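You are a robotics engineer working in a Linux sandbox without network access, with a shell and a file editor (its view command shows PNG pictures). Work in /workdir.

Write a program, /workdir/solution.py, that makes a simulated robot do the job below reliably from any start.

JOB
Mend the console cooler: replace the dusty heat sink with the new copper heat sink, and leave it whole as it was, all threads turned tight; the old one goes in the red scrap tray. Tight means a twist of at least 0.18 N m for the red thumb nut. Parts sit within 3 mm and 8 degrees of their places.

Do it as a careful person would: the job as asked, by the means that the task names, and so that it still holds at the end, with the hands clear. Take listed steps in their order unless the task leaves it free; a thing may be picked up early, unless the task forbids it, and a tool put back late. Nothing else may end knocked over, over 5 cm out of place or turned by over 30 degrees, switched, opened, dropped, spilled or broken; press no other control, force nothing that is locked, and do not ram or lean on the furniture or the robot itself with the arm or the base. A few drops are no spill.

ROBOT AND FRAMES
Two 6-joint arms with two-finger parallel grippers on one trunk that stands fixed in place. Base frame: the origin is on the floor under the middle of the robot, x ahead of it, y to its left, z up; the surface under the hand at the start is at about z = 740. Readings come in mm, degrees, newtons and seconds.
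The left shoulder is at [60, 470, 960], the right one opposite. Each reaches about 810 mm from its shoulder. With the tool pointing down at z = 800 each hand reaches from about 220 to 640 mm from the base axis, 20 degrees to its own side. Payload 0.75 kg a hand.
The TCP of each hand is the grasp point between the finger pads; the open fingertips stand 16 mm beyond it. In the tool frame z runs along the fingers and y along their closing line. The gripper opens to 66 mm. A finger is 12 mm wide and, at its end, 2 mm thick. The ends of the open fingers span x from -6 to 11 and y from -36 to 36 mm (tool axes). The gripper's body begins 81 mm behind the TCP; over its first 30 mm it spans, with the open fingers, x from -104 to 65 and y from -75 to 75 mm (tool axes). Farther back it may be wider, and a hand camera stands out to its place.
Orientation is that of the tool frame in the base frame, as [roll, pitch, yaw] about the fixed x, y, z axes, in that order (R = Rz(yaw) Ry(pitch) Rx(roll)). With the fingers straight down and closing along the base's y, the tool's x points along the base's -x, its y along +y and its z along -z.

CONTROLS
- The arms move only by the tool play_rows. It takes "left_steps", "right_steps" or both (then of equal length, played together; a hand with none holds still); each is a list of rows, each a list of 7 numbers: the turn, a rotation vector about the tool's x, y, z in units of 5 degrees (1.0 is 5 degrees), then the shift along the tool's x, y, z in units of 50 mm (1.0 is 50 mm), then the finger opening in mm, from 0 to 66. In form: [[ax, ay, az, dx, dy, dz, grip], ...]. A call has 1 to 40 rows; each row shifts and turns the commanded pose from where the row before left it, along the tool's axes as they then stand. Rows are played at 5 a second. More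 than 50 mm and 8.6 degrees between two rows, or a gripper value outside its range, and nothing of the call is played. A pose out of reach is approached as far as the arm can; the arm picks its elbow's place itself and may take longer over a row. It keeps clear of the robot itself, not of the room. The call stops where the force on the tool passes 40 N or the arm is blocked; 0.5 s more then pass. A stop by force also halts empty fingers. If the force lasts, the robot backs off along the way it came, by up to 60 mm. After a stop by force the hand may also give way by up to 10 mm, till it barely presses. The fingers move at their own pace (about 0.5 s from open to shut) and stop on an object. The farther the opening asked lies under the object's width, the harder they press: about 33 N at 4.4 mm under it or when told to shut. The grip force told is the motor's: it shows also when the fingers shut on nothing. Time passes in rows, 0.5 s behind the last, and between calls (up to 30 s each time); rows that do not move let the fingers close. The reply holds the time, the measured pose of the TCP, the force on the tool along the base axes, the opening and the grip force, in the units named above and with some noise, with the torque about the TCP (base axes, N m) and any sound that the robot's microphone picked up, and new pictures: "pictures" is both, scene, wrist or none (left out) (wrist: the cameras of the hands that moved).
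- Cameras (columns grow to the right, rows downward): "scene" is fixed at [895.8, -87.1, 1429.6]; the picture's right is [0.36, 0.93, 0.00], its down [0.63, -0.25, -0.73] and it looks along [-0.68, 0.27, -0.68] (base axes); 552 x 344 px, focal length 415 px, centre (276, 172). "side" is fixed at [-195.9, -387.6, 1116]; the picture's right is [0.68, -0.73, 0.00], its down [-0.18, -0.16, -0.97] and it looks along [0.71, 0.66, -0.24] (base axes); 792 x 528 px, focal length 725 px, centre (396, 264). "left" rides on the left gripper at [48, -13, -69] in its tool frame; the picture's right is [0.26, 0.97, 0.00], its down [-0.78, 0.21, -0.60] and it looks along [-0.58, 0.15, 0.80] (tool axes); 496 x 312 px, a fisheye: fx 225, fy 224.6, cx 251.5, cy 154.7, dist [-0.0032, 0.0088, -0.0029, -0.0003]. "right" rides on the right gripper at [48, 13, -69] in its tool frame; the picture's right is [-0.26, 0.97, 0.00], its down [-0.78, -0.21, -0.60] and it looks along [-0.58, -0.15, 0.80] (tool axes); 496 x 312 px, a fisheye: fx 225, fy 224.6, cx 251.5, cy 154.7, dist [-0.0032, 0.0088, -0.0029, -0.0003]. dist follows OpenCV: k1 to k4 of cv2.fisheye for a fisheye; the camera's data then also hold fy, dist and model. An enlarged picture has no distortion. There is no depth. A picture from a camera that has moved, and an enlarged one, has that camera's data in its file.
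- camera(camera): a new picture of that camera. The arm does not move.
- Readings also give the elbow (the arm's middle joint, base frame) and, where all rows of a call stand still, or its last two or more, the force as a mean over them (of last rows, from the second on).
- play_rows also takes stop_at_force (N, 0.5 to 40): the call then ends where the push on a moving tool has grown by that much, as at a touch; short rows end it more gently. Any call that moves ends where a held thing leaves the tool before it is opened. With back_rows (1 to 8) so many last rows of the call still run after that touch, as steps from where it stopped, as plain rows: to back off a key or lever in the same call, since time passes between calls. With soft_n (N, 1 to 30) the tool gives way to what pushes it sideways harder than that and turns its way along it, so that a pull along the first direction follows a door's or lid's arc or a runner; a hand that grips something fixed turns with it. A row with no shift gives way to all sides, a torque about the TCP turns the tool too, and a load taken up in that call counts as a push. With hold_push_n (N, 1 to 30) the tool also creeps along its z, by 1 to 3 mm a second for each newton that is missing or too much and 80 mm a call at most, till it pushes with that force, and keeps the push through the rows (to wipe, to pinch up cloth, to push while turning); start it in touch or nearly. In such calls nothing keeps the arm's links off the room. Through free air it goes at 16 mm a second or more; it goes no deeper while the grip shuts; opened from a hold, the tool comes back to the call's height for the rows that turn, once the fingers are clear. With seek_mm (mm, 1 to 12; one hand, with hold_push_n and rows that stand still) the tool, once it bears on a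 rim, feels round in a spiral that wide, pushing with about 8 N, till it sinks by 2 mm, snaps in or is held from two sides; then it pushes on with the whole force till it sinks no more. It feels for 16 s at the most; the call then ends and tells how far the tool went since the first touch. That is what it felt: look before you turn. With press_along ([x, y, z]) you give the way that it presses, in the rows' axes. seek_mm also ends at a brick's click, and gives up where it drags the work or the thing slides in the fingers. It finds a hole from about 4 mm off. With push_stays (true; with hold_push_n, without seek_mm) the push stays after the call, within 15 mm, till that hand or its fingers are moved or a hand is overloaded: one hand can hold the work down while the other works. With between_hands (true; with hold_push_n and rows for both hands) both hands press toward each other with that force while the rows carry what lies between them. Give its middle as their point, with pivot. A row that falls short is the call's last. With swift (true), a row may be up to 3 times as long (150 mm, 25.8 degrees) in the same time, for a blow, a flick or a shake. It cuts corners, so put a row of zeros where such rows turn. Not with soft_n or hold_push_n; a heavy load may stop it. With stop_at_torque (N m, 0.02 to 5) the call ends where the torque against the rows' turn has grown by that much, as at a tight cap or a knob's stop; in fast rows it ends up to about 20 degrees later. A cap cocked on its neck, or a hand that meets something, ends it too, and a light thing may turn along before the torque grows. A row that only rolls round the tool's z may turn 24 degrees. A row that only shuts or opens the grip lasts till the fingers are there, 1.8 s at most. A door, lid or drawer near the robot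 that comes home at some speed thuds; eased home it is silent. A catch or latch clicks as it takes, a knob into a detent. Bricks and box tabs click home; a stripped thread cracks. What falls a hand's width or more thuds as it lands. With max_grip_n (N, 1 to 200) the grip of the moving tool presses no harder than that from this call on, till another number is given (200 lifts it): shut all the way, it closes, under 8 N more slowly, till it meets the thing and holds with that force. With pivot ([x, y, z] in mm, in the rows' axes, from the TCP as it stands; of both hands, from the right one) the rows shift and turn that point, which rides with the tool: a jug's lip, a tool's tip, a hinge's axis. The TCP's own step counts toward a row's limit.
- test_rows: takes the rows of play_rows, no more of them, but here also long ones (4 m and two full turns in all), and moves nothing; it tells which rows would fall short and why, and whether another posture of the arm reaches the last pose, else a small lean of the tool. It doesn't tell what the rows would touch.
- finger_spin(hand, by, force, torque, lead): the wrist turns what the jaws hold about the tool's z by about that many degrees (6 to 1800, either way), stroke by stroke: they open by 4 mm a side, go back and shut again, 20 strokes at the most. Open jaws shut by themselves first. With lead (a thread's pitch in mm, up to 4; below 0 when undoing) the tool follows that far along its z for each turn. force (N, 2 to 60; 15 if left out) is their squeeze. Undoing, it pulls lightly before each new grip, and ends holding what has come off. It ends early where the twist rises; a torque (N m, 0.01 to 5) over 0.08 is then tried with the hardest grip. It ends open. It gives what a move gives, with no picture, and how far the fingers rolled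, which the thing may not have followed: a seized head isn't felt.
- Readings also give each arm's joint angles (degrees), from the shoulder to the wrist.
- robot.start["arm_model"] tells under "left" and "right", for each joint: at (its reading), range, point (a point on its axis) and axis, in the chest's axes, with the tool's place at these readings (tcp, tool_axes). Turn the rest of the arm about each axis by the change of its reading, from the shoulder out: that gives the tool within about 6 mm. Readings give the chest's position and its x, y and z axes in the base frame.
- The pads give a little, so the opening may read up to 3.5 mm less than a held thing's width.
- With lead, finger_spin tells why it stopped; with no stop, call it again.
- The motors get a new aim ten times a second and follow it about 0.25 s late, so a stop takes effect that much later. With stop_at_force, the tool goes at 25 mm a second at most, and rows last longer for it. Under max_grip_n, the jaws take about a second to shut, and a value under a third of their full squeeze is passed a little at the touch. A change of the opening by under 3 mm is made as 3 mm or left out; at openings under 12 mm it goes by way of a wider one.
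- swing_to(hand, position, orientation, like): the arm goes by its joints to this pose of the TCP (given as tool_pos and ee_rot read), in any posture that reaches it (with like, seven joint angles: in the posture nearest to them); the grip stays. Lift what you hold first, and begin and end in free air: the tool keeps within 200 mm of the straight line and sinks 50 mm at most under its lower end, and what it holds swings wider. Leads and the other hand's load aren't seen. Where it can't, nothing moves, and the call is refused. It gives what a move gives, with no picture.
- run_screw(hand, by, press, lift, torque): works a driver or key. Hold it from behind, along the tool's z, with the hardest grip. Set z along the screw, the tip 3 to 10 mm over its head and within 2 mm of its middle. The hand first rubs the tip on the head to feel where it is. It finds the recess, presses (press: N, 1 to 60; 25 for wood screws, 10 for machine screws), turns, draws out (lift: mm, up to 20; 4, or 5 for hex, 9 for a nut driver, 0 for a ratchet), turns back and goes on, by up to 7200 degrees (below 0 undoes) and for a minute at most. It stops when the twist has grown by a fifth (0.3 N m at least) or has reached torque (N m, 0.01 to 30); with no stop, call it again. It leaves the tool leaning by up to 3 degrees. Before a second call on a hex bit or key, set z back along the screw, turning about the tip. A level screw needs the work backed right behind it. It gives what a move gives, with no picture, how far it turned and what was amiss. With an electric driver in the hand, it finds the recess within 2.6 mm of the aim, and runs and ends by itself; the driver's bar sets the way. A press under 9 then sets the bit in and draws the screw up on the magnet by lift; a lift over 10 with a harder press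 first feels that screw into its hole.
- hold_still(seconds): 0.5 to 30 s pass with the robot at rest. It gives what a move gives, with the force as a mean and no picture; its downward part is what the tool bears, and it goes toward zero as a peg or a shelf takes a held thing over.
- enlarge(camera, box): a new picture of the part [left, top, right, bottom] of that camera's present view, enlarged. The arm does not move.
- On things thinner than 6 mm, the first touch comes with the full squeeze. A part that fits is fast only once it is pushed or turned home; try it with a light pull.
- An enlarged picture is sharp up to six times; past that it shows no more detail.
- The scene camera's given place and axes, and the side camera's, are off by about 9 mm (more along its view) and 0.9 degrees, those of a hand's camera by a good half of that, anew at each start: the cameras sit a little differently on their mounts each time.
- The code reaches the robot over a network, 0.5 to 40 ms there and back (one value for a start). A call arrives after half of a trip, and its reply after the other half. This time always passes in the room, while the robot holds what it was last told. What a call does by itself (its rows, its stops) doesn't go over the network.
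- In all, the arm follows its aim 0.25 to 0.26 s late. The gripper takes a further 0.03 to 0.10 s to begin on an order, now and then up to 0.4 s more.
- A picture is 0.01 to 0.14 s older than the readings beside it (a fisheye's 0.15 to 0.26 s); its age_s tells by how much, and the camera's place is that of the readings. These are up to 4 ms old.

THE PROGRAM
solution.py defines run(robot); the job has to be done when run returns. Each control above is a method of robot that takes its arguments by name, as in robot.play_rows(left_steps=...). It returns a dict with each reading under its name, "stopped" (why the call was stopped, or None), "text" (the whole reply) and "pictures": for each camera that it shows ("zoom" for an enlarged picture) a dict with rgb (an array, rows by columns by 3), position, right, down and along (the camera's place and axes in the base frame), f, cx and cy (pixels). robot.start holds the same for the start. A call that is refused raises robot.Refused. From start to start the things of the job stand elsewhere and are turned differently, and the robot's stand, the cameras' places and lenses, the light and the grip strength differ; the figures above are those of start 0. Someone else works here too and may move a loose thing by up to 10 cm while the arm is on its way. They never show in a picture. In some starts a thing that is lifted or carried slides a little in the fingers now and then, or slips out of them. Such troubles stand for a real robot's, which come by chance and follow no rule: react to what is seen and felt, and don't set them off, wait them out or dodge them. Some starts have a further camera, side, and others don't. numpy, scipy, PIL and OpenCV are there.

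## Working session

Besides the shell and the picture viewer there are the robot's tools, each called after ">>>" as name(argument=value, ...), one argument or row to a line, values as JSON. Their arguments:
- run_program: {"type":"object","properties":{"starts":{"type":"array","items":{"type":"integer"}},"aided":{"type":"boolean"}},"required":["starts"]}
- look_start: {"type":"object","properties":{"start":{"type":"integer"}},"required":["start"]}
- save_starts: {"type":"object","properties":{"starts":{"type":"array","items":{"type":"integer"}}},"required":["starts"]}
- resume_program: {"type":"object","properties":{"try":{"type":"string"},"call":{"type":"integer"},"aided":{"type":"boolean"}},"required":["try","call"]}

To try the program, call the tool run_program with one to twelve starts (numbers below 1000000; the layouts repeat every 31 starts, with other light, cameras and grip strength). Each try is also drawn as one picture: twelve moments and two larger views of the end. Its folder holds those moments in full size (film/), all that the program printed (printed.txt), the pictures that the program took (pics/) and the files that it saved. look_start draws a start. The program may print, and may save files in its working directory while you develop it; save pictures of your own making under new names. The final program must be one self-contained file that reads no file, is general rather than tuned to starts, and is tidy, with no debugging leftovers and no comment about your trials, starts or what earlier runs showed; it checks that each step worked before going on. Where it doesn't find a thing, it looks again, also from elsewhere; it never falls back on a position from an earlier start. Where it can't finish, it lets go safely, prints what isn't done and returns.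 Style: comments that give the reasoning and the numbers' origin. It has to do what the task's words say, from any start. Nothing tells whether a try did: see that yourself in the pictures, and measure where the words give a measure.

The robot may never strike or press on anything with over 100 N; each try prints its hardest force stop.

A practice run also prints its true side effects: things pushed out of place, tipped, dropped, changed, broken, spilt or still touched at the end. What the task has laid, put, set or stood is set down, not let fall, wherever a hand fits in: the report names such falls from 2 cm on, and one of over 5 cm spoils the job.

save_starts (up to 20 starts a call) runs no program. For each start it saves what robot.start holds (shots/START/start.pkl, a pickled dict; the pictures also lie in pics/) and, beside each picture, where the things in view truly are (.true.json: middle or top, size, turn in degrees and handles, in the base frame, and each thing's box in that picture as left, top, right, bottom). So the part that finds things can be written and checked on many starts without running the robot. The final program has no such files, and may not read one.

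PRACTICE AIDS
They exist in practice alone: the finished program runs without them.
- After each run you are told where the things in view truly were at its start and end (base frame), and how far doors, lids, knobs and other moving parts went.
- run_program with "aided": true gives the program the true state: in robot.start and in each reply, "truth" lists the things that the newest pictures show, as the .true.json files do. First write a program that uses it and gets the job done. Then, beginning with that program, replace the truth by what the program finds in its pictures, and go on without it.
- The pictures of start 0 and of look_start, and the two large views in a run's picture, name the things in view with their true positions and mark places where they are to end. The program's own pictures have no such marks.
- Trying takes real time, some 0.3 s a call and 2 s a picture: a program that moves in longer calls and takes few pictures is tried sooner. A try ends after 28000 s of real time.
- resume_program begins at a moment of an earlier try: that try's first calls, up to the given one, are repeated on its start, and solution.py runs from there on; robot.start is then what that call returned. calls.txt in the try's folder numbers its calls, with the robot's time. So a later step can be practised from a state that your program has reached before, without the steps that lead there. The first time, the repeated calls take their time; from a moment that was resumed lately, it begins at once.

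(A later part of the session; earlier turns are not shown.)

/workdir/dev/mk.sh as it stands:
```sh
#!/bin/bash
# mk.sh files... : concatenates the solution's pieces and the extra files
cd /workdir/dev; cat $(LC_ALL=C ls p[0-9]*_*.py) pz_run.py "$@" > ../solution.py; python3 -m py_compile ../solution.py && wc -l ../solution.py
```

```bash
cd /workdir/dev; cat p7_eyes.py
```

```text
# ---------------------------------------------------------------------------
# The workplace: where everything is, and how that is found out
# ---------------------------------------------------------------------------

HIGH = 1055.0               # the TCP's height for looking round: a held part passes the leaflet's top
FOUND = 0.5                 # share of a thing's edges that a fit has to find


def upright(point, yaw=0.0):
    """Tool pose with the fingers straight down."""
    return shift(*point) @ rot_z(yaw) @ rot_y(180)


def raised(T, by):
    return shift(z=by) @ T


def leaned(T, point, towards, angle):
    """T turned about the point, so that what is above the point leans towards a place."""
    axis = np.cross((0, 0, 1), np.asarray(towards) - point)
    return shift(*point) @ pose(turn=angle * axis / norm(axis)) @ shift(*-np.asarray(point)) @ T


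class Workplace:
    def __init__(self, robot):
        self.robot = robot
        self.arms = [Arm(robot, 'left'), Arm(robot, 'right')]
        self.arm = None         # the one at work; the other waits at its own side
        self.things = make_things()
        (self.board, self.console, self.tray, self.dusty, self.copper,
         self.collar, self.fan, self.bar, *self.nuts) = self.things
        for part in (self.dusty, self.collar, self.fan, self.bar, *self.nuts):
            part.seated = True
        self.held = None        # the thing in the fingers
        self.in_hand = None     # and its pose in the tool's frame
        # The robot keeps the hand off its stand; as test_rows tells, by up to 15 mm more than the shapes.
        self.stand, self.wide_stand = stand_shape(0), stand_shape(15)
        self.balked = []        # poses that the robot would not go to all the same
        self.leaflet = None     # its pose; its ends are found only to about 35 mm
        self.page, self.wide_page = leaflet_shape(0), leaflet_shape(35)
        # Bare ground, in cells of 2 mm in the board's frame: from the board's near edge (the
        # table ends there) to behind the leaflet's foot, and 140 mm beyond either end.
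        self.xs, self.ys = np.arange(-450.0, 451, 2), np.arange(-120.0, 401, 2)
        self.bare, self.seen = np.zeros((2, len(self.ys), len(self.xs)), bool)

    # --- getting about ---

    def go(self, *poses, **options):
        """Moves the working arm through free air."""
        if self.arm.move(*poses, **options):
            return
        if self.arm.reply['stopped']:
            raise Trouble(f'the {self.arm.side} arm was {self.arm.reply["stopped"]}')
        self.balked.append(poses[-1])
        raise Trouble(f'the {self.arm.side} arm fell short')

    def go_home(self, arm):
        self.arm = arm
        home = upright((300, np.sign(SHOULDER[arm.side][1]) * 380, HIGH))
        self.travel(arm.rolled(home, 0), HIGH)

    def use(self, arm):
        """Makes this the working arm, and calibrates it as soon as the console is known."""
        if arm is not self.arm:
            self.go_home(self.arm)
            self.arm = arm
        if not arm.calibrated and self.console.T is not None:
            self.calibrate()

    def passes(self, A, B):
        """Whether, between the poses, the hand and what it holds keep clear of the leaflet and the
        stand. At full speed the arm strays from its line by about 15 mm."""
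        arm = self.arm
        movers = [(arm.hand(OPEN), np.eye(4))] + ([(self.held.shape, self.in_hand)] if self.held else [])
        fixed = [(self.wide_stand, np.eye(4)), (self.wide_page, self.leaflet)]
        return all(room_between(shape, forward(arm.side, q) @ offset, other, place) > 15
                   for q in arm.line(arm.within_reach(A), arm.within_reach(B))
                   for shape, offset in movers for other, place in fixed if place is not None)

    def travel(self, T, level):
        """Up to the level, across, and down to the pose. Where the leaflet or the stand is in the way,
        the hand crosses that much higher."""
        self.arm.settle()
        ends = over = [raised(end, max(level - end[2, 3], 0)) for end in (self.arm.tool, T)]
        while level < HIGH and not self.passes(*over):
            level += 30
            over = [raised(end, max(level - end[2, 3], 0)) for end in ends]
        self.go(ends[0], *([] if over is ends else over), ends[1], T)

    def view_pose(self, arm, point, height, yaw=None, roll=0.0, lean=0):
        """A pose, leaning no more than it must, that shows the point clear of the fingers.

        The view is free between the tool's own direction and 29 degrees from it. The point is
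        put at 14 degrees; the camera sits 48 mm beside the TCP and 69 mm behind it.
        """
        for angle in range(lean, 46, 3):
            far = (height - point[2]) / np.cos(np.radians(angle))
            T = leaned(upright(point + (0, 0, far), yaw or 0.0), point, SHOULDER[arm.side], angle)
            for T in [arm.rolled(T, roll)] if yaw is None else [T, T @ rot_z(180)]:
                T = T @ shift(0.25 * (far + 69) - 48)
                if arm.reaches(T, 5):
                    return T
        return None

    # --- seeing things ---

    def place(self, thing, T):
        """Notes a thing's pose. What sits in the console goes with it."""
        if thing is self.console:
            for part in self.things:
                if part.seated:
                    part.T = T @ (part.seat if part.T is None else inv(thing.T) @ part.T)
        thing.T = T

    def in_front(self):
        """The fingers and what they hold, as fit_shape takes what may hide a thing."""
        hand = inv(self.arm.mount)
        return ([(fingers_shape(self.arm.opening), hand, 1.5)]
                + ([(self.held.shape, hand @ self.in_hand, 1.5)] if self.held else []))

    def screens(self, view, thing):
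        """All that may hide the thing: hand, stand, and whatever reaches higher than its foot."""
        foot = -np.inf if thing.T is None else thing.T[2, 3] + 2
        return self.in_front() + [(self.stand, inv(view.pose), 0.0)] + [
            (other.shape, inv(view.pose) @ other.T, 0.0) for other in self.things[1:]
            if other not in (thing, self.held) and other.T is not None
            and other.T[2, 3] + other.size[2] > foot]

    def close_up(self, points, margin):
        """A picture enlarged on the points, with margin mm round them."""
        lens = self.arm.lens
        points = apply(inv(self.arm.camera), points)
        pixels, size = lens.project(points), np.array(lens.rgb.shape[1::-1])
        scale = lens.f / np.linalg.norm(points, axis=1).mean()
        # A field of less than 125 mm would show ridges and bevels that the shapes lack.
        side = min(max(np.ptp(pixels, axis=0).max() + 2 * margin * scale, 125 * scale), size[1])
        corner = np.clip((pixels.min(0) + pixels.max(0) - side) / 2, 0, size - side)
        return self.arm.picture([int(c) for c in (*corner, *(corner + side))])

    def fit(self, view, thing, guesses, sigma):
        """The best fit of the thing from any of the guesses, in the base frame."""
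        others = self.screens(view, thing)

        def attempt(guesses, sigma):
            fit = max((fit_shape(view, thing.shape, T, T @ shift(z=thing.size[2]), sigma, others)
                       for T in inv(view.pose) @ np.array(guesses)), key=lambda fit: fit.share)
            return Fit(view.pose @ fit.T, fit.share, fit.count)

        best = attempt(guesses, sigma)
        for _ in range(3 if max(sigma[:3]) > 4 else 0):     # a wide search is narrowed down
            last, best = best, attempt([best.T @ move for move in (np.eye(4), *thing.alike)],
                                       np.minimum(sigma, 2.5))
            if best.share < last.share + 0.03:
                break
        return best

    def see_console(self, view):
        """Takes the console's pose from the picture: it is loose, and slides easily.

        True fits find 70 to 90 % of its edges, those that lock on beside it up to 65 %. So a
        poor fit may confirm its place, but not change it.
        """
        fits = []
        for spread in (3.0, 10.0):
            fits.append(self.fit(view, self.console, [self.console.T],
                                 (spread, spread, 1.5, 0.4, 0.4, spread / 2)))
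            if fits[-1].share > 0.75:
                break
        fit = max(fits, key=lambda fit: fit.share)
        if fit.share < (FOUND if norm(six(inv(self.console.T) @ fit.T)) < 2.5 else 0.67):
            raise Lost(self.console)
        self.place(self.console, fit.T)

    def see(self, thing, spread):
        """Takes a close look at a thing that should lie within spread mm of where it is noted."""
        view = self.close_up(apply(thing.T, thing.corners()), 2 * spread + 5)
        height, tilt = (spread / 2, spread) if thing.askew else (1, 2)
        fit = self.fit(view, thing, [thing.T], thing.sigma(spread, height, tilt))
        # In the hand's shadow a nut shows only 40 % of its rims; a place that it has left gives 30 %.
        if fit.share < (0.35 if thing in self.nuts else thing.least):
            raise Lost(thing)
        if thing in self.nuts and thing.askew and spread > 4:
            # From this far, over 60 % of a boss's ring are found; shadows make up for 35 % at most.
            T = inv(view.pose) @ fit.T
            thing.on_head = fit_shape(view, boss_shape(), T, T, (0.5, 0.5, 2, 0.1, 0.1, 0.1)).share > 0.45
        # A fit's tilt is uncertain by a degree or two; so little means that it lies flat.
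        flat = shift(*fit.T[:3, 3]) @ rot_z(yaw_of(fit.T))
        top = shift(z=thing.size[2])
        self.place(thing, fit.T if tilt_of(fit.T) > 4 else shift(*(fit.T @ top - flat @ top)[:3, 3]) @ flat)

    def see_held(self, view):
        """Notes where the part sits in the fingers, and tells whether it shows. It can slide and
        swing about their closing line; the collar can also swivel between them by 11 degrees."""
        thing, hand = self.held, inv(self.arm.mount)
        fins = [shift(k * FIN_PITCH) for k in (-1, 1) if thing in (self.dusty, self.copper)]
        for spread, turns in ((2.0, (0,)), (6.0, (0, -9, 9))):
            pitch = spread * (0.3 if thing in self.nuts else 2)     # a nut's tilt hardly shows
            fit = max((fit_shape(view, thing.shape, hand @ self.in_hand @ move, hand @ shift(3, 0, 12),
                                 (spread, 0.5, spread, 0.5, pitch, spread / 2), self.in_front()[:1])
                       for move in (*map(rot_z, turns), *fins)), key=lambda fit: fit.share)
            if fit.share > thing.least:
                self.in_hand = inv(hand) @ fit.T
                return True
        return False

    def look_at_console(self):
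        view = self.close_up(apply(self.console.T, self.console.corners()), 0)
        self.see_console(view)
        return view

    # --- finding things ---

    def level_at(self, point):
        """The height of the ground there."""
        if self.board.T is None:
            return BOARD
        on_board = np.abs(apply(inv(self.board.T), point)[:2]) < self.board.size[:2] / 2
        return BOARD if on_board.all() else TABLE

    def in_console(self, place):
        return (np.abs(apply(inv(self.console.T), place[:3, 3])[:2]) < (108, 88)).all()

    def candidates(self, view, thing, middle, radius, error, screens=()):
        """(score, pose) of what looks like the thing, best first. A part that has fallen may also
        lie on the console's circuit board, or on what is built up there.

        What is known to be something else is blotted out, error mm wider: things of the same
        colour or shape, and the leaflet with its drawings. Till that is found, only the board counts.
        """
        if thing is self.board:     # the console stands about on its middle
            middle, radius = self.console.T[:3, 3], 120
        cell = 3.0 if thing.size[0] > 200 else 2.0 if radius > 250 else 1.5
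        span = np.arange(-radius - thing.size[0] / 2, radius + thing.size[0] / 2, cell)
        known = [(self.wide_page, self.leaflet)] + [
            (other.shape, other.T) for other in self.things if other not in (thing, self.held)
            and (other.colour == thing.colour or (other.size == thing.size).all())]
        screens = [*screens, *((shape, inv(view.pose) @ T, error) for shape, T in known if T is not None)]

        def at(level):
            return TopView(view, shift(*middle[:2], level + thing.size[2]), span, span,
                           screens).matches(thing, radius)

        found = at(TABLE if thing is self.board else BOARD)
        if self.board.T is not None and self.leaflet is None:
            found = [match for match in found if self.level_at(match[1][:3, 3]) == BOARD]
        if thing.askew:
            found = [match for match in found if not self.in_console(match[1])]
            for height in {19.0, thing.seat[2, 3]}:
                found += [match for match in at(BOARD + height) if self.in_console(match[1])]
        return sorted(found, key=lambda match: -match[0])[:6]

    def spot(self, view, thing, middle, least=0.03):
        """Whether the thing shows in the working hand's wide picture. If so, it is noted."""
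        for score, guess in self.candidates(view, thing, middle, 240, 4, self.in_front()):
            if score < least:
                break
            if abs(guess[2, 3] - BOARD) < 1:
                guess[2, 3] = self.level_at(guess[:3, 3])
            close = view if thing is self.board else self.close_up(apply(guess, thing.corners()), 25)
            guesses, sigma = [guess], (6, 6, 3, 1, 1, 4)
            if thing is self.console:       # under glare its outline may match any way round
                guesses = [guess @ rot_z(90 * k) for k in range(4)]
                sigma = (8, 8, 2, 0.5, 0.5, 4) if self.arm.calibrated else (10, 10, 10, 3, 3, 4)
            elif thing in (self.dusty, self.copper):
                guesses, sigma = [guess @ rot_z(30 * k) for k in range(6)], (6, 6, 3, 6, 6, 10)
            elif thing.askew:
                guesses, sigma = [guess, raised(guess, 8)], thing.sigma(6, 5, 8)
            fit = self.fit(close, thing, guesses, sigma)
            # From above, over half of a thing's edges show, and all of a nut's; a fit that hides them
            # is wrong. Only the board may lie mostly behind the stand, and the tray behind a held part.
            shown = (0.15 if thing is self.board else 0.22 if thing is self.tray and self.held
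                     else 0.7 if thing in self.nuts else 0.35)
            if (fit.share > thing.least and fit.count > shown * len(thing.shape.points)
                    and tilt_of(fit.T) < 30):
                if thing.T is not None:     # of its like-looking poses, the one nearest the last
                    turned = yaw_of(inv(fit.T) @ thing.T)
                    fit.T = fit.T @ rot_z(turned - wrap(turned, thing.period))
                self.place(thing, fit.T)
                return True
        return False

    def places_to_look(self, thing):
        """Where it was, then where the fixed cameras see its like, then all over."""
        if thing.T is not None:
            yield thing.T[:3, 3]
        self.go_home(self.arm)
        for name in ('scene', 'side'):
            if name in self.robot.start['pictures']:
                view = View(self.robot.camera(camera=name)['pictures'][name])
                view.pose = view.told
                yield from (T[:3, 3] for _, T in self.candidates(view, thing, (400, 0), 500, 20)[:2])
        yield from ((x, y, BOARD) for x in (330, 500) for y in (0, -250, 250, -450, 450))

    def look_down_on(self, point, height=HIGH):
        """Brings a hand's camera over the point, and tells whether one could go there."""
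        point = np.array((*point[:2], BOARD))
        if not self.held and (not self.arm.calibrated or self.view_pose(self.arm, point, height) is None):
            self.use(min(self.arms, key=lambda arm: norm(SHOULDER[arm.side] - point)))
        T = self.view_pose(self.arm, point, height)
        if T is not None:
            self.travel(T, height)
        return T is not None

    def find(self, thing):
        for point in self.places_to_look(thing):
            if self.look_down_on(point) and self.spot(self.arm.picture(), thing, point):
                return
        raise Trouble(f'the {thing.name} is nowhere to be seen')

    # --- calibration ---

    def calibrate(self):
        """Finds where the camera sits on the hand, and the errors of the joints' zeros.

        The fingers give the first. The second follows from views of the console from all
        round, for it lies level and still. The second arm is fitted to the first one's console.
        """
        arm, console = self.arm, self.console
        known = any(other.calibrated for other in self.arms)
        start, mount, sights = shift(*console.T[:2, 3], BOARD) @ rot_z(yaw_of(console.T)), None, []

        def misfits(x):
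            C, lens = start @ pose(x[12:15], (0, 0, x[15])), mount @ pose(x[6:9], x[9:12])
            # A degree counts as 3 mm, which it is at the distance of the views.
            gaps = [six(inv(forward(arm.side, q + x[:6])) @ C @ inv(lens @ T)) * (1, 1, 1, 3, 3, 3)
                    for q, T in sights]
            trust = (0.7, 0.7, 0.7, 0.5) if known else (50, 50, 0.7, 20)
            return np.concatenate([*gaps, x / np.r_[[5] * 6, [1] * 3, [0.5] * 3, trust]])

        for x, height, roll, lean in ((0, 230, 0, 0), (-30, 215, 100, 0), (40, 175, -60, 9),
                                      (0, 190, -150, 0), (0, 165, 20, 0)):
            T = self.view_pose(arm, apply(console.T, (x, 0, 30)), BOARD + height, None, roll, lean)
            if T is None:
                continue
            self.travel(T, BOARD + 165)
            if mount is None:
                mount = arm.mount = self.see_fingers()
            view = self.close_up(apply(console.T, console.corners()), 10)
            # Errors of the joints turn the whole view about the hand.
            seen, hand = inv(view.pose) @ console.T, inv(arm.mount)
            for spread in (12 if len(sights) < 2 else 5, 2.5):
                self.place(console, view.pose @ seen)
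                fit = fit_shape(view, console.shape, seen, hand, [spread] * 3 + [spread / 4] * 3,
                                self.screens(view, console))
                seen = fit.T
            if fit.share > FOUND:
                sights.append((arm.read_q, seen))
            x = least_squares(misfits, np.zeros(16)).x
            arm.zeros, arm.reach, arm.mount = x[:6], reach_of(x[2]), mount @ pose(x[6:9], x[9:12])
            self.place(console, start @ pose(x[12:15], (0, 0, x[15])))
        if len(sights) < 3 or np.abs(misfits(x)).max() > 4:
            raise Lost(console)
        arm.calibrated = True

    def see_fingers(self):
        """The camera's pose on the hand. Its turn is told well, its place only to some mm."""
        arm = self.arm
        view, fingers = arm.picture((130, 50, 370, 290)), fingers_shape(min(arm.opening, OPEN))
        fit = Fit(inv(arm.mount))
        for spread in (7, 4, 2):    # at a wrong distance one finger alone fits, so several are tried
            fit = max((fit_shape(view, fingers, shift(z=z) @ fit.T, np.eye(4), [spread] * 3 + [0.5] * 3)
                       for z in (-spread, 0, spread)), key=lambda fit: fit.share)
        return inv(fit.T) if fit.share > FOUND else arm.mount

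    # --- the first look round ---

    def survey(self):
        for arm in self.arms:
            self.go_home(arm)
        self.find(self.console)
        self.use(self.arm)
        self.travel(self.view_pose(self.arm, self.console.T[:3, 3], HIGH, yaw_of(self.console.T) + 90),
                    HIGH)
        if not self.spot(self.arm.picture(), self.board, self.console.T[:3, 3]):
            self.find(self.board)
        if self.board.T[0, 1] < 0:          # its y is to point away from the robot
            self.board.T = self.board.T @ rot_z(180)
        self.board.T = shift(*self.board.T[:2, 3], TABLE) @ rot_z(yaw_of(self.board.T))
        for x, y in ((-300, -10), (-60, 180), (280, 220), (220, 0)):
            point = apply(self.board.T, (x, y, 12))
            T = self.view_pose(self.arm, point, HIGH, yaw_of(self.board.T) + 90)
            if T is not None:
                self.travel(T, HIGH)
                view = self.arm.picture()
                bare, seen = self.ground_in(view)
                self.bare, self.seen = self.bare | bare, self.seen | seen
                for thing in (self.tray, self.copper):
                    if thing.T is None:
                        self.spot(view, thing, point, least=0.12)
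        self.bare = ndimage.binary_closing(np.pad(self.bare, 2, 'edge'))[2:-2, 2:-2]    # grain
        self.find_leaflet()
        for thing in (self.tray, self.copper):
            if thing.T is None:
                self.find(thing)

    def ground_in(self, view):
        """The cells that show bare board or mat (no edges, and their colour), and all that show."""
        top = TopView(view, self.board.T @ shift(z=6), self.xs, self.ys, self.in_front())
        x, y = np.meshgrid(self.xs, self.ys)
        plain = ndimage.binary_erosion(top.seen & (np.abs(top.edges) < 0.35), border_value=1)
        on_board, bare = (np.abs(x) < 310) & (np.abs(y) < 120), np.zeros_like(plain)
        for zone, colour in ((on_board, self.board.colour), (~on_board, (-0.2, 0.2, 4.5))):
            alike = plain & zone & (top.likeness(colour) > 0.25)
            if alike.any():
                usual = np.median(top.colour[alike], axis=0)
                bare |= plain & zone & (top.likeness(usual, (0.08, 0.08, 0.6)) > 0.25)
        return bare, top.seen

    def strike_off(self, thing, place):
        """Notes that the ground under that pose is not bare after all."""
        x, y = np.meshgrid(self.xs, self.ys)
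        cells = apply(inv(place) @ self.board.T, np.stack([x, y, 0 * x], -1))[..., :2]
        self.bare &= (np.abs(cells) > thing.size[:2] / 2 + (10, 20)).any(-1)

    def find_leaflet(self):
        """Its foot is the line behind the board with bare mat before it and none behind it."""
        covered = np.where(self.bare, -1, self.seen * 1) * (self.ys > 130)[:, None]
        across, back = np.mgrid[-220:221:20, -22.5:60:15].reshape(2, -1)
        x, y, yaw = np.mgrid[-200:201:10, 130:300:4, -24:25:2].reshape(3, -1, 1)
        spots = x + 1j * y + (across + 1j * back) * np.exp(1j * np.radians(yaw))
        cells = [(spots.imag - self.ys[0]) / 2, (spots.real - self.xs[0]) / 2]
        best = (ndimage.map_coordinates(covered, cells, order=0) @ np.sign(back)).argmax()
        self.leaflet = self.board.T @ pose((x[best, 0], y[best, 0], 0), (0, 0, yaw[best, 0]))
```

```bash
cd /workdir/dev; cat p8_plan.py pz_run.py
```

```text
# ---------------------------------------------------------------------------
# Planning: which arm, which grasp, and where a part is laid down
# ---------------------------------------------------------------------------

def grasp_of(thing, turn, lean):
    """The tool's pose in the thing's frame. It leans about the closing line, so the pads lie flat.

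    A nut is held on the tool's axis, so that rolling spins it true; all else in the middle of
    the pads.
    """
    tips = thing.tips + 5 * abs(np.sin(np.radians(lean)))
    return (rot_z(turn) @ shift(z=tips) @ rot_y(180 + lean)
            @ shift(-0.5 if thing.period == 1 else -2.8, 0, -16))


def opening_for(thing):
    return min(thing.size[1] + 14, OPEN)


class Planner(Workplace):
    least_room = -2.0       # what the present plan may shrink to, once things are seen from near

    def gaps(self, arm, T, thing):
        """The room between the open hand at that pose and each thing but the one it is after."""
        hand = arm.hand(opening_for(thing))
        gap = functools.partial(room_between, hand, T)
        yield gap(self.wide_stand, np.eye(4))
        yield max(gap(self.wide_page, self.leaflet), 0)     # no room, but no collision either
        yield gap(self.page, self.leaflet)
        yield from (gap(other.shape, other.T) for other in self.things[1:] if other is not thing)
        ground = min(apply(T, hand.corners)[:, 2].min() - TABLE, gap(self.board.shape, self.board.T))
        if ground < 2:      # the fingertips are meant to come near it
            yield ground if ground > -2 else -np.inf

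    def can_hold(self, arm, thing, place, grasp, room=2.0, spare=4.0):
        """Whether the arm can hold the thing at that place, and lift it clear of it."""
        T = place @ grasp
        lift = 15 + (thing.entry if self.in_console(place) else 0)
        return (arm.reaches(T, spare) and arm.reaches(raised(T, lift), spare)
                and not any(norm(T[:2, 3] - other[:2, 3]) < 12 and norm(turn_of(inv(other) @ T)) < 10
                            for other in self.balked)
                and all(gap >= room for gap in self.gaps(arm, T, thing)))

    def grasps(self, thing, places, room, most):
        """(arm, grasp) that suit one of the places and lean by most degrees or less. Upright ones
        and the working arm come first, unless it is stretched: a degree of lean eases that by up to
        3.5 mm. Where room is short, a square part is also taken by its other two sides."""
        square_too = room < 2 and thing.size[0] == thing.size[1]
        choices = []
        for arm, lean in itertools.product(self.arms, range(-most, most + 1, 3)):
            cost = abs(lean) + (0 if arm is self.arm else 6 if arm.calibrated else 14)
            for turn in range(0, 360, 30 if thing in self.nuts else 90 if square_too else 180):
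                grasp = grasp_of(thing, turn, lean)
                near = [place for place in places if arm.near(place @ grasp)]
                if near:
                    T = raised(near[0] @ grasp, thing.entry)
                    roll = abs(joints(arm.side, T)[5])
                    choices.append((cost + arm.stretch(T) / 2 + roll / 180, arm, grasp, near))
        for _, arm, grasp, near in sorted(choices, key=lambda choice: choice[0]):
            if any(self.can_hold(arm, thing, place, grasp, room) for place in near):
                yield arm, grasp

    def held_grasps(self):
        """The grasp on the held part. Then the same with the part up to 12 degrees aslant, which
        may suit the arm better: it is set down on an edge, 12 mm high at most, and settles."""
        for tilt in (0, 4, -4, 8, -8, 12, -12):
            high = self.held.size[0] * abs(np.sin(np.radians(tilt)))
            if high < 12:
                yield self.arm, shift(z=high / 2) @ rot_y(tilt) @ inv(self.in_hand)

    def seats(self, thing):
        """Its poses in the console. The new sink may go either way round, a nut any way."""
        turns = range(0, 360, 30) if thing in self.nuts else (0, 180) if thing is self.copper else (0,)
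        return [self.console.T @ thing.seat @ rot_z(turn) for turn in turns]

    def tray_places(self):
        """Poses on the tray's floor: in the middle, or drawn 14 mm towards a side or corner."""
        return [self.tray.T @ pose((x, y, 4), (0, 0, turn)) for x, y, step in
                [(0, 0, 15)] + [(x, y, 90) for x in (-14, 14) for y in (-14, 14)]
                for turn in range(0, 360, step)]

    def free_spots(self, thing):
        """Poses on bare ground with room for the thing and the fingers, the handiest first."""
        free, to_board = self.bare.astype(np.uint8), inv(self.board.T)
        for other in self.things[1:]:
            for place in (other.T, other.spot):
                if other is not thing and place is not None:
                    size = other.size[:2] + (6, 6 if other in (self.console, self.tray) else 24)
                    corners = apply(to_board @ place, [(*c, 0) for c in rect(0, 0, *size)])[:, :2]
                    cv2.fillConvexPoly(free, np.int32((corners - (self.xs[0], self.ys[0])) / 2), 0)
        near, to_leaflet = (self.console.T if thing.spot is None else thing.spot)[:2, 3], inv(self.leaflet)
        spots = []
        for turn in range(0, 180, 15):
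            fits = []
            for margin in ((8, 24), (28, 44)):      # just enough, and with room to spare
                cells = apply(rot_z(turn), [(*c, 0) for c in rect(0, 0, *(thing.size[:2] + margin) / 2)])
                kernel = cv2.fillConvexPoly(np.zeros((91, 91), np.uint8), np.int32(cells[:, :2] + 45.5), 1)
                fits.append(cv2.erode(free, kernel, borderType=cv2.BORDER_CONSTANT, borderValue=0))
            for row, column in 4 * np.argwhere(fits[0][::4, ::4]):
                point = apply(self.board.T, (self.xs[column], self.ys[row], 0))
                behind = max(apply(to_leaflet, point)[1], 0)    # a part has to be carried high to get there
                cost = norm(point[:2] - near) + 2 * behind + (0 if fits[1][row, column] else 200)
                spots.append((cost, turn, *point[:2], self.level_at(point)))
        turns = {turn: rot_z(yaw_of(self.board.T) + turn) for turn in range(0, 360, 15)}
        poses = np.zeros((len(spots), 2, 4, 4))
        for pair, (_, turn, *point) in zip(poses, sorted(spots)):
            pair[:] = turns[turn], turns[turn + 180]
            pair[:, :3, 3] = point
        return poses.reshape(-1, 4, 4)

    def parking(self, arm, thing, grasp, spots, room=2.0, spare=25.0):
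        """The spots where the arm can lay the thing down, with enough room and reach to spare
        that it can be taken again though it lies a little off."""
        return (spot for spot in spots[arm.near(spots @ grasp, spare)]
                if self.can_hold(arm, thing, spot, grasp, max(room + 5, 3), spare))

    def plan(self, thing, goals):
        """(arm, grasp, place, whether that is a goal) for the next move of the thing.

        With no goals, the place is a free spot. If no one grasp suits both where the thing lies
        and a goal, it is a free spot from which another grasp does. Two moves with a hand that
        leans little come before one with a hand that leans much. At the very last, the hand's
        box, which is larger than the hand, may overlap a neighbour by 15 mm. If there is no place
        even then, one that was kept for another part is given up.
        """
        spots = self.free_spots(thing)
        for most, room in ((24, 2.0), (33, 2.0), (42, -2.0), (42, -15.0)):
            holds, self.least_room = [], min(room - 2, -2)
            for arm, grasp in self.held_grasps() if self.held else self.grasps(thing, [thing.T], room, most):
                holds.append((arm, grasp))
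                if goals is None:
                    places = self.parking(arm, thing, grasp, spots, room, 25 if room > 0 else 5)
                else:
                    places = sorted(goals, key=lambda goal: abs(joints(arm.side, goal @ grasp)[5])
                                    + 5 * norm(goal[:3, 3] - goals[0][:3, 3]))
                for place in places:
                    if self.can_hold(arm, thing, place, grasp, room):
                        return arm, grasp, place, True
            onward = list(itertools.islice(self.grasps(thing, goals or [], room + 2, most), 4))
            for (arm, grasp), (other, regrasp) in itertools.product(holds, onward):
                relays = spots[other.near(spots @ regrasp, 12)]
                for spot in self.parking(arm, thing, grasp, relays, room, 8):
                    if self.can_hold(other, thing, spot, regrasp, max(room + 5, 3), 12):
                        return arm, grasp, spot, False
        for other in self.things:
            if holds and other is not thing and other.spot is not None:
                other.spot = None
                return self.plan(thing, goals)
        raise Trouble(f'there is no place for the {thing.name}') if self.held else Lost(thing)


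def run(robot):
    job = Job(robot)
    steps = job.steps()
    for k, (_, *step) in enumerate(steps):
        try:
            job.persist(*step)
        except (Trouble, robot.Refused) as trouble:
            print(f'Stopped, for {trouble}. Not done:', '; '.join(words for words, *_ in steps[k:]))
            return job.clear_away()
    job.clear_away()
    print('The cooler is mended.')
```

```bash
cd /workdir/dev; sed -n 1,260p p9_job.py
```

```text
# ---------------------------------------------------------------------------
# The job
# ---------------------------------------------------------------------------

CARRY = BOARD + 122         # a carried part's foot passes over the nuts on their studs
GRIP = 20                   # N: firm for parts of a few hundred grams, and harmless to the fins
HARDEST = 200               # this limit leaves the grip its full force
END_ROLL = 166              # a stroke on a nut runs from one such roll to the other
PITCH = 1.0                 # of the studs' thread
SHARE = 50                  # degrees for one nut before the other's turn: 0.14 mm of the bar's tilt
TIGHT = 0.28                # N m: 0.18 are asked for, and the wrist's measure is off by up to 0.06


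class Job(Planner):

    # --- feeling the way down ---

    def lower(self, T, heights, behind=4):
        """Goes down through the heights over the pose. Where it bears, it tells how high it is.

        Each stage starts from the measured pose, which keeps the hand on its line. Bearing on
        something, the hand stays behind its aim and the force grows by about 3 N a millimetre.
        Friction holds it back too, but it then keeps sinking, with 8 N at most.
        """
        arm = self.arm
        for height in heights:
            before = arm.tool[2, 3] - T[2, 3]
            step = np.clip(norm(raised(T, height)[:3, 3] - arm.tool[:3, 3]) / 2, 1.5, 4)
            done = arm.move(raised(T, height), step=step, free=False)
            self.check_held()
            over = arm.tool[2, 3] - T[2, 3]
            stalled = before - over < 1 or arm.push > 8
            if not done or (stalled and over - height + (arm.push - 3) / 3 > behind):
                arm.play([arm.slack()])
                return over
        return None

    def centre(self, T, within):
        """Brings the hand to the pose and leaves it slack there. The joints stick and jump, which
        leaves any move 1 or 2 mm off by chance; so it is repeated, asking a little less each time."""
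        def is_there(ease):
            off = (inv(T) @ self.arm.tool)[:3, 3]
            return norm(off[:2]) < within + ease and abs(off[2]) < 1.5 + ease

        for ease in np.arange(0, 2, 0.1):
            if is_there(ease) and self.arm.play([self.arm.slack()]) and is_there(ease + 0.5):
                return
            self.go(T, step=4)
        raise Trouble('the hand does not get to its place')

    def check_held(self):
        """Raises Lost if the fingers no longer hold the part."""
        thing = self.held
        if thing and abs(self.arm.opening + 0.7 - thing.size[1]) > 2.5:
            thing.T, self.held = self.arm.tool @ self.in_hand, None
            raise Lost(thing)

    def go(self, *poses, **options):
        try:
            super().go(*poses, **options)
        finally:
            self.check_held()

    def look_in_hand(self):
        """A picture past the held part, or None if that does not show."""
        view = self.arm.picture((100, 0, 400, 300))
        self.check_held()
        return view if self.see_held(view) else None

    # --- picking up and putting down ---

    def take(self, thing, grasp):
        arm = self.arm
        arm.grip = OPEN
        self.travel(thing.T @ shift(z=50) @ grasp, CARRY + 19)
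        for height, spread in ((50, 6.0), (18, 2.0)):
            if height < 50:
                arm.grip = opening_for(thing)
                self.go(thing.T @ shift(z=height) @ grasp, step=10)
            if not thing.seated:
                self.see(thing, spread)
            elif height < 50:
                self.look_at_console()
            if not self.can_hold(arm, thing, thing.T, grasp, self.least_room, 0):
                raise Trouble(f'the {thing.name} cannot be gripped as planned')
        for height in (10, 5):
            self.go(thing.T @ shift(z=height) @ grasp, step=4)
        if self.lower(thing.T @ grasp, (2, 0)) is not None:
            raise Lost(thing)
        self.centre(thing.T @ grasp, 1.5)
        arm.play([arm.slack(), 0, 0], max_grip_n=GRIP)
        self.held, self.in_hand = thing, inv(grasp)
        self.check_held()
        self.lift(thing)

    def lift(self, thing):
        """Lifts the part just gripped off whatever it sits on. One that catches on a stud would
        take the console along, so it is put back."""
        arm, start, nut = self.arm, self.arm.tool, thing in self.nuts
        on_studs = thing.seated and (nut or thing in (self.collar, self.bar))
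        inside, thing.seated, thing.askew = self.in_console(thing.T), False, False
        for height in (3, 7, 11, *range(22, inside * thing.entry + 30, 15)):
            if height == 22 and inside and nut and self.rise_of(thing) < -40:
                # Fallen on the circuit board, it may lie under the collar's wing, which is 20 mm wide.
                y = (inv(self.console.T) @ thing.T)[1, 3]
                start = shift(*np.sign(y) * max(28 - abs(y), 0) * self.console.T[:3, 1]) @ start
                self.go(raised(start, 11), step=4, free=False)
            self.go(raised(start, height), step=2 if height < 22 else 4, free=False)
            # Friction alone reads 8 N at most; a console that hangs on the part, 10 N and more.
            risen = arm.tool[2, 3] - start[2, 3]
            if on_studs and arm.push < -9 and risen < height - (4 if nut else 8):
                self.lower(start, np.linspace(risen, 0, height // 4 + 2)[1:])
                self.release()
                thing.T = raised(self.console.T @ thing.seat, (THREAD - 1) * nut)
                raise Lost(thing, 'hangs on a stud')

    def carry(self, place, height):
        T = raised(place @ inv(self.in_hand), height)
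        self.travel(T, CARRY + T[2, 3] - height - place[2, 3])

    def release(self):
        arm, thing = self.arm, self.held
        thing.T, self.held = arm.tool @ self.in_hand, None
        arm.play([opening_for(thing)])
        self.go(raised(arm.tool, 25), step=6)

    def lay(self, thing, place):
        """Sets the held thing down on the ground or in the tray. The last 45 mm are felt, since
        something as tall as a heat sink may have been put there."""
        in_tray = inv(self.tray.T) @ place
        self.carry(place, 60)
        self.look_in_hand()         # if it does not show, it is set down as it was last seen
        if norm(in_tray[:2, 3]) < 40:
            self.see(self.tray, 6.0)
            place = self.tray.T @ in_tray
        T = next((place @ grasp for arm, grasp in self.held_grasps()
                  if self.can_hold(arm, thing, place, grasp, self.least_room, 0)), None)
        if T is None:
            raise Trouble(f'the {thing.name} cannot be set down as planned')
        self.go(raised(T, 45), step=8)
        # At full reach, friction alone holds the hand back by up to 6 mm in such long stages.
        over = self.lower(T, range(37, 4, -8), 8) or self.lower(T, range(2, -17, -3))
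        if over is None or over > 6:
            self.strike_off(thing, place)
            raise Trouble(f'the {thing.name} did not land where the ground should be')
        self.release()
        thing.spot = None

    def seat(self, thing, place):
        """Puts the held part into the console, and tells whether it went in.

        Part and console are measured in one picture, so most errors of the hand cancel. Chamfers
        and pointed pins take up 1.5 mm. If the part still bears on a rim, it is lifted and tried
        again, later a little to each side.
        """
        in_console, rest = inv(self.console.T) @ place, THREAD * (thing in self.nuts)
        self.carry(place, thing.entry + 14)
        for aside in ((0, 0), (0, 0), (1.2, 0), (-1.2, 0), (0, 1.2), (0, -1.2)):
            view = self.look_in_hand()
            if view is None:
                break
            self.see_console(view)
            place = self.console.T @ shift(*aside) @ in_console
            T = place @ inv(self.in_hand)
            if not self.can_hold(self.arm, thing, place, inv(self.in_hand), self.least_room, 0):
                break
            for height in (9, 6, 4, 3.5, 3, 3, 3):
                self.go(raised(T, thing.entry + height), step=3)
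                miss = apply(self.arm.tool @ self.in_hand, thing.marks) - apply(place, thing.marks)
                if height <= 4 and np.abs(miss[:, :2]).max() < 0.6:
                    break
            entering = thing.entry + np.arange(1, -8, -2)
            over = self.lower(T, [*entering[entering > rest + 4], *np.arange(entering[-1] - 6, rest + 4, -6),
                                  *(rest + np.arange(3, -10, -2))])
            if over is not None and abs(over - rest) < 2.5:
                self.release()
                return True
            self.go(raised(T, thing.entry + 12), step=4, free=False)
        return False

    def note_seat(self, thing, rise=0.0):
        """Notes whether the part, as last seen, is in its seat, which then tells its pose better.

        One that has missed lies higher by its entry, at one of its marks at least. A nut may
        stand anywhere on its thread; the rise expected holds unless it is clearly elsewhere.
        """
        seat = self.console.T @ thing.seat
        turned = yaw_of(inv(seat) @ thing.T)
        seat = seat @ rot_z(turned - wrap(turned, thing.period))
        if thing in self.nuts:
            seen = np.clip(self.rise_of(thing), 0, THREAD)
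            seat = raised(seat, rise if abs(seen - rise) < 2 else seen)
        miss = apply(thing.T, thing.marks) - apply(seat, thing.marks)
        thing.seated = (np.linalg.norm(miss[:, :2], axis=1).max() < 3 and miss[:, 2].min() > -5
                        and miss[:, 2].max() < np.clip(thing.entry / 4, 2.2, 5))
        thing.askew = not thing.seated
        if thing.seated:
            thing.T = seat
        return thing.seated

    def shows_in_seat(self, thing, rise=0.0):
        """Looks at the console, and tells whether the part sits in it, about rise over its seat."""
        view = self.look_at_console()
        seat = raised(self.console.T @ thing.seat, rise)
        turned = yaw_of(inv(seat) @ thing.T)
        fit = self.fit(view, thing, [seat @ rot_z(turned - wrap(turned, thing.period))],
                       thing.sigma(2, 2, 2))
        if fit.share > thing.least:
            thing.T = fit.T
            return self.note_seat(thing, rise)
        return False

    def move_once(self, thing, goals):
        """One pick and place towards one of the poses that goals() lists, or else to a free spot.
        Tells whether the thing has arrived."""
        arm, grasp, place, last = self.plan(thing, goals and goals())
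        if arm is not self.arm:
            self.use(arm)       # its calibration shifts what is noted, so the plan is made anew
            return False
        if not self.held:
            self.take(thing, grasp)
        if thing.on_head and goals:
            self.turn_over(thing)
            return False
        if not self.in_console(place):
            self.lay(thing, place)
            return last and (goals is None or self.check_in_tray(thing))
        place = min(goals(), key=lambda goal: norm(six(inv(place) @ goal)))
        if not self.seat(thing, place):
            self.lay(thing, self.plan(thing, None)[2])      # a new grasp may suit better
        elif not self.shows_in_seat(thing, THREAD * (thing in self.nuts)):
            raise Lost(thing)
        return thing.seated

    def fit_part(self, part):
        return part.seated or self.move_once(part, lambda: self.seats(part))

    def check_in_tray(self, thing, spread=2.5):
        self.see(self.tray, spread)
        self.see(thing, spread)
        off = (inv(self.tray.T) @ thing.T)[:3, 3]
        return np.abs(off[:2]).max() < 30 and off[2] < 10 and tilt_of(thing.T) < 8

    # --- when something goes wrong ---

    def persist(self, attempt, *details):
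        """Repeats the attempt till it tells that it has worked, and recovers from its troubles."""
        trouble = None
        for _ in range(10):
            try:
                if trouble:
                    print('Trying again:', trouble)
                    self.recover(trouble)
                trouble = None
                if attempt(*details):
                    return
            except Trouble as new:
                trouble = new
```

```bash
cd /workdir/dev; sed -n 260,503p p9_job.py
```

```text
                trouble = new
        raise trouble or Trouble('ten attempts did not do it')

    def back_off(self):
        """Draws the hand up, clear of everything. Fingers that hold no part let go first."""
        arm = self.arm
        if not self.held and arm.grip == 0:
            arm.play([min(arm.opening + 12, OPEN)])
        if arm.tool[2, 3] < CARRY + 19:
            self.go(raised(arm.tool, 25), step=4, free=False)
            self.go(raised(arm.tool, max(CARRY + 19 - arm.tool[2, 3], 0)), step=10)

    def recover(self, trouble):
        self.back_off()
        if not isinstance(trouble, Lost):
            return
        thing = trouble.thing
        if not self.held:
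            self.arm.grip = OPEN
        if thing.seat is None:
            return self.find(thing)
        if self.in_console(thing.T):
            self.look_down_on(self.console.T[:3, 3], BOARD + 190)
            if self.shows_in_seat(thing, np.clip(self.rise_of(thing), 0, THREAD) * (thing in self.nuts)):
                return
        thing.seated, thing.askew = False, True
        self.find(thing)
        self.note_seat(thing)

    def clear_away(self):
        """Sets down what is held, if that can be done, and clears the hands away."""
        for last in (self.back_off, lambda: self.held and self.persist(self.move_once, self.held, None),
                     lambda: self.go_home(self.arm)):
            try:
                last()
            except (Trouble, self.robot.Refused) as trouble:
                print('While letting go:', trouble)

    # --- the thumb nuts ---

    def spin_pose(self, arm, nut, roll):
        """The grasp for turning a nut. At the end of its reach the hand leans a little; the round
        nut then rolls between the pads as in a universal joint. The open fingertips, 20 mm off the
        axis, dip by 0.35 mm a degree, so the hand stays that much higher over the bar."""
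        head = apply(nut.T, (0, 0, 9))
        for lean in range(13):
            T = leaned(nut.T @ grasp_of(nut, 0, 0) @ shift(0.5), head, SHOULDER[arm.side], lean)
            T = raised(T, 0.35 * lean)
            if all(arm.reaches(raised(arm.rolled(T, 0), height), 2) for height in (0, 25)):
                return arm.rolled(T, roll), lean
        return None, np.inf

    def rise_of(self, nut):
        """How far the nut is taken to stand over its seat."""
        return (inv(self.console.T @ nut.seat) @ nut.T)[2, 3]

    def see_nut(self, nut, turned):
        """Notes the nut's rise after a turn. The count of the turns tells it better than a picture,
        which is off by up to 1.5 mm; but the picture shows a nut that has stayed far behind."""
        rise = self.rise_of(nut) - turned / 360 * PITCH
        view = self.look_at_console()
        seat = self.console.T @ nut.seat
        fit = self.fit(view, nut, [raised(seat, min(rise, THREAD))], (1, 1, 2, 0.3, 0.3, 1))
        if fit.share < nut.least:
            raise Lost(nut)
        seen = (inv(seat) @ fit.T)[2, 3] + 0.45     # against the shaded side, it fits that much low
        behind = max(np.sign(turned) * (seen - min(rise, THREAD)) - 1.5, 0)
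        nut.T = raised(seat, min(rise + 0.6 * np.sign(turned) * behind, THREAD))
        return seen

    def come_to(self, nut, roll):
        def strain(arm):
            """Leaning counts more than any stretch."""
            T, lean = self.spin_pose(arm, nut, 0)
            return 2 + lean if lean else arm.stretch(T) / 15

        self.use(min(self.arms, key=lambda arm: strain(arm) + 0.5 * (arm is not self.arm)))
        T, _ = self.spin_pose(self.arm, nut, roll)
        if T is None:
            raise Trouble(f'the {nut.name} is out of reach')
        self.arm.grip = opening_for(nut)
        self.travel(raised(T, 25), CARRY + 19)
        self.look_at_console()
        for height in (14, 7, 3):
            self.go(raised(self.spin_pose(self.arm, nut, roll)[0], height), step=4)

    def grip_nut(self, nut, force):
        self.arm.play([self.arm.slack(), 0, 0], max_grip_n=force)
        if abs(self.arm.opening + 0.7 - nut.size[1]) > 2.5:
            raise Trouble(f'the fingers missed the {nut.name}')

    def turn_over(self, nut):
        """Rolls the held nut from its head onto its foot, in two swings of the hand from its one
        lean to the other. In between it stands on its rim, and the fingers keep it from rolling off."""
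        def swing(height, depth):
            """Grasps that point at the nut's middle, which is that high, and reach past it by depth."""
            return [shift(z=height) @ rot_y(180 + lean) @ shift(-2.8, 0, depth - 16)
                    for lean in range(42, -43, -14)]

        def suits(spot):
            return (all(self.can_hold(arm, nut, spot, grasp, 6) for grasp in (*grasps, inv(self.in_hand)))
                    and np.ptp([joints(arm.side, T)[5] for T in spot @ grasps]) < 180)

        arm, spots, grasps = self.arm, self.free_spots(nut), swing(8, 0)
        place = next(filter(suits, spots[arm.near(spots @ grasps[0]) & arm.near(spots @ grasps[-1])]), None)
        if place is None:
            raise Trouble(f'there is no room to turn the {nut.name} over')
        self.lay(nut, raised(place, -3))        # on its head, it is seen that much too low
        nut.T, nut.askew = place, True          # so the next grasp looks which way up it is
        for middle, depth in ((5.5, 0), (13.5, 4)):
            down, aloft = place @ swing(middle, depth)[0], place @ swing(24, depth)
            self.go(*aloft[3::-1], step=7)
            self.lower(down, np.arange(21 - middle, -3, -3))
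            self.centre(down, 1.5)
            self.grip_nut(nut, GRIP)
            self.go(*aloft, step=7)
            self.lower(aloft[-1], range(-4, -25, -3))
            arm.play([opening_for(nut)])
        self.go(raised(arm.tool, 25), step=6)

    def stroke(self, nut, by, force):
        """One turn of the wrist on the nut; by > 0 does it up. The hand is centred anew each time,
        since a nut that is held off the axis creeps out of the pads."""
        arm, start = self.arm, -np.sign(by) * END_ROLL
        self.centre(self.spin_pose(arm, nut, start)[0], 0.9)
        self.grip_nut(nut, force)
        done = arm.play(arm.rolls(start, start + by))
        turned = arm.read_q[5] - start
        if not done:        # the nut is noted as low as it may be, for it may have become tight
            nut.T = raised(nut.T, -min(max(turned, by) / 360 * PITCH, self.rise_of(nut)))
            raise Trouble(f'the fingers slid off the {nut.name}')
        arm.play([opening_for(nut) - 5, *arm.rolls(arm.read_q[5], start)])
        self.see_nut(nut, turned)

    def undo(self, nut):
        """Turns the nut till it rests on the stud's tip. Only breaking it loose takes force."""
        self.come_to(nut, END_ROLL)
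        for _ in range(12):
            rise = self.rise_of(nut)
            self.stroke(nut, -2 * END_ROLL, HARDEST if rise < 0.5 else 12)
            if rise > THREAD - 0.7:         # that stroke ended well past the thread's end
                return self.go(raised(self.arm.tool, 20), step=6)
        raise Trouble(f'the {nut.name} does not come off')

    def remove_nut(self, nut):
        if nut.seated and self.rise_of(nut) < THREAD - 0.1:
            self.undo(nut)
        return self.move_once(nut, None)

    def run_down(self, nut):
        """Turns the nut down till it just clears the bar. The bar rocks on the fan like a see-saw,
        so neither nut may press on it before the other is there too. The last half turn is felt,
        since a fast stroke on a tight nut would drag the console."""
        self.come_to(nut, -END_ROLL)
        for _ in range(12):
            left = 360 * self.rise_of(nut) / PITCH
            if left < 220:
                self.twist_up(nut, left, TIGHT / 2)
                return True
            self.stroke(nut, min(left - 180, 2 * END_ROLL), 12)
        nut.seated = False      # it has not caught, so it is lifted and put on anew
        raise Trouble(f'the {nut.name} does not go down its thread')

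    def replace_nut(self, nut):
        if not nut.seated:
            if not self.fit_part(nut):
                return False
            nut.T = raised(self.console.T @ nut.seat, THREAD)
        return self.run_down(nut)

    def twist_up(self, nut, by, enough):
        """Does the nut up in steps, by so many degrees at most; tells whether it took enough twist.

        On the nut's corners the pads slip at 0.2 N m; on the next flats they hold 0.4. A hand that
        slips for long rolls off the nut sideways, so it lets go when it has strayed 2.5 mm.
        """
        arm = self.arm
        self.centre(self.spin_pose(arm, nut, -END_ROLL)[0], 0.9)
        friction = 0.0
        for _ in range(3):
            arm.play([arm.aim @ rot_z(3), arm.grip])
            friction += arm.twist / 3
        self.grip_nut(nut, HARDEST)
        start, roll, twist = arm.tool, arm.read_q[5], 0.0
        while (twist < enough and arm.read_q[5] - roll < by and arm.opening > nut.size[1] - 2.5
               and abs((inv(arm.tool) @ start)[0, 3]) < 2.5):
            # The twist grows by 0.01 N m a degree, on a tight nut by 0.03, so it ends little too high.
            loose = twist < 0.08 and arm.read_q[5] - roll > 3
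            if not arm.play([arm.aim @ rot_z(12 if loose else 5), 0, 0]):
                raise Trouble(f'the fingers slid off the {nut.name}')
            twist = arm.twist - friction
        arm.play([opening_for(nut) - 5])
        nut.T = self.console.T @ nut.seat
        if abs(self.see_nut(nut, 0)) > 2:
            raise Trouble(f'the {nut.name} is stuck above the bar')
        self.go(raised(arm.tool, 20), step=6)
        return twist >= enough

    def tighten(self):
        """The nuts in turn, so that the bar stays level, till both have been found tight and the
        first of them again after that."""
        tight = 0
        for nut in 10 * self.nuts[::-1]:
            self.come_to(nut, -END_ROLL)
            tight = tight + 1 if self.twist_up(nut, SHARE, TIGHT) else 0
            if tight == 3:
                return True
        raise Trouble('the thumb nuts do not get tight')

    # --- the whole job ---

    def keep_spots(self):
        """The largest parts choose first, lest the small ones break up the room."""
        for part in (self.collar, self.dusty, self.bar, self.fan, *self.nuts):
            spots = self.free_spots(part)
            part.spot = next(self.parking(self.arm, part, grasp_of(part, 0, 0), spots), None)

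    def look_round(self):
        self.survey()
        self.keep_spots()
        return True

    def scrap(self):
        return self.move_once(self.dusty, self.tray_places)

    def check_scrap(self):
        """Someone may have moved the tray or the old sink meanwhile."""
        if not self.held:
            self.look_down_on(self.tray.T[:3, 3])
            if self.check_in_tray(self.dusty, 6.0):
                return True
        return self.scrap()

    def steps(self):
        """(words, method, its arguments) of each step. The leaflet gives the order of the parts."""
        covers = (self.bar, self.fan, self.collar)
        return [('look the workplace over', self.look_round),
                *((f'take off the {nut.name}', self.remove_nut, nut) for nut in self.nuts),
                *((f'take off the {part.name}', self.move_once, part, None) for part in covers),
                ('put the dusty heat sink in the tray', self.scrap),
                *((f'fit the {part.name}', self.fit_part, part) for part in (self.copper, *covers[::-1])),
                *((f'screw on the {nut.name}', self.replace_nut, nut) for nut in self.nuts),
                ('tighten the thumb nuts', self.tighten),
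                ('check the scrap tray', self.check_scrap)]
```

```bash
cd /workdir/dev; head -3 p4_fit.py | cat -A | head; sed -i '1i\\' p4_fit.py; ./mk.sh; grep -n -B3 '^# Pictures, and fitting' ../solution.py; awk 'length>109' ../solution.py | wc -l; grep -n -i -E 'truth|debug|open\(|start [0-9]|trial|run [0-9]' ../solution.py; cp ../solution.py good_056.py
```

```text
$
# ---------------------------------------------------------------------------$
# Pictures, and fitting a shape's edges to them$
1987 ../solution.py
422-
423-
424-# ---------------------------------------------------------------------------
425:# Pictures, and fitting a shape's edges to them
0
```

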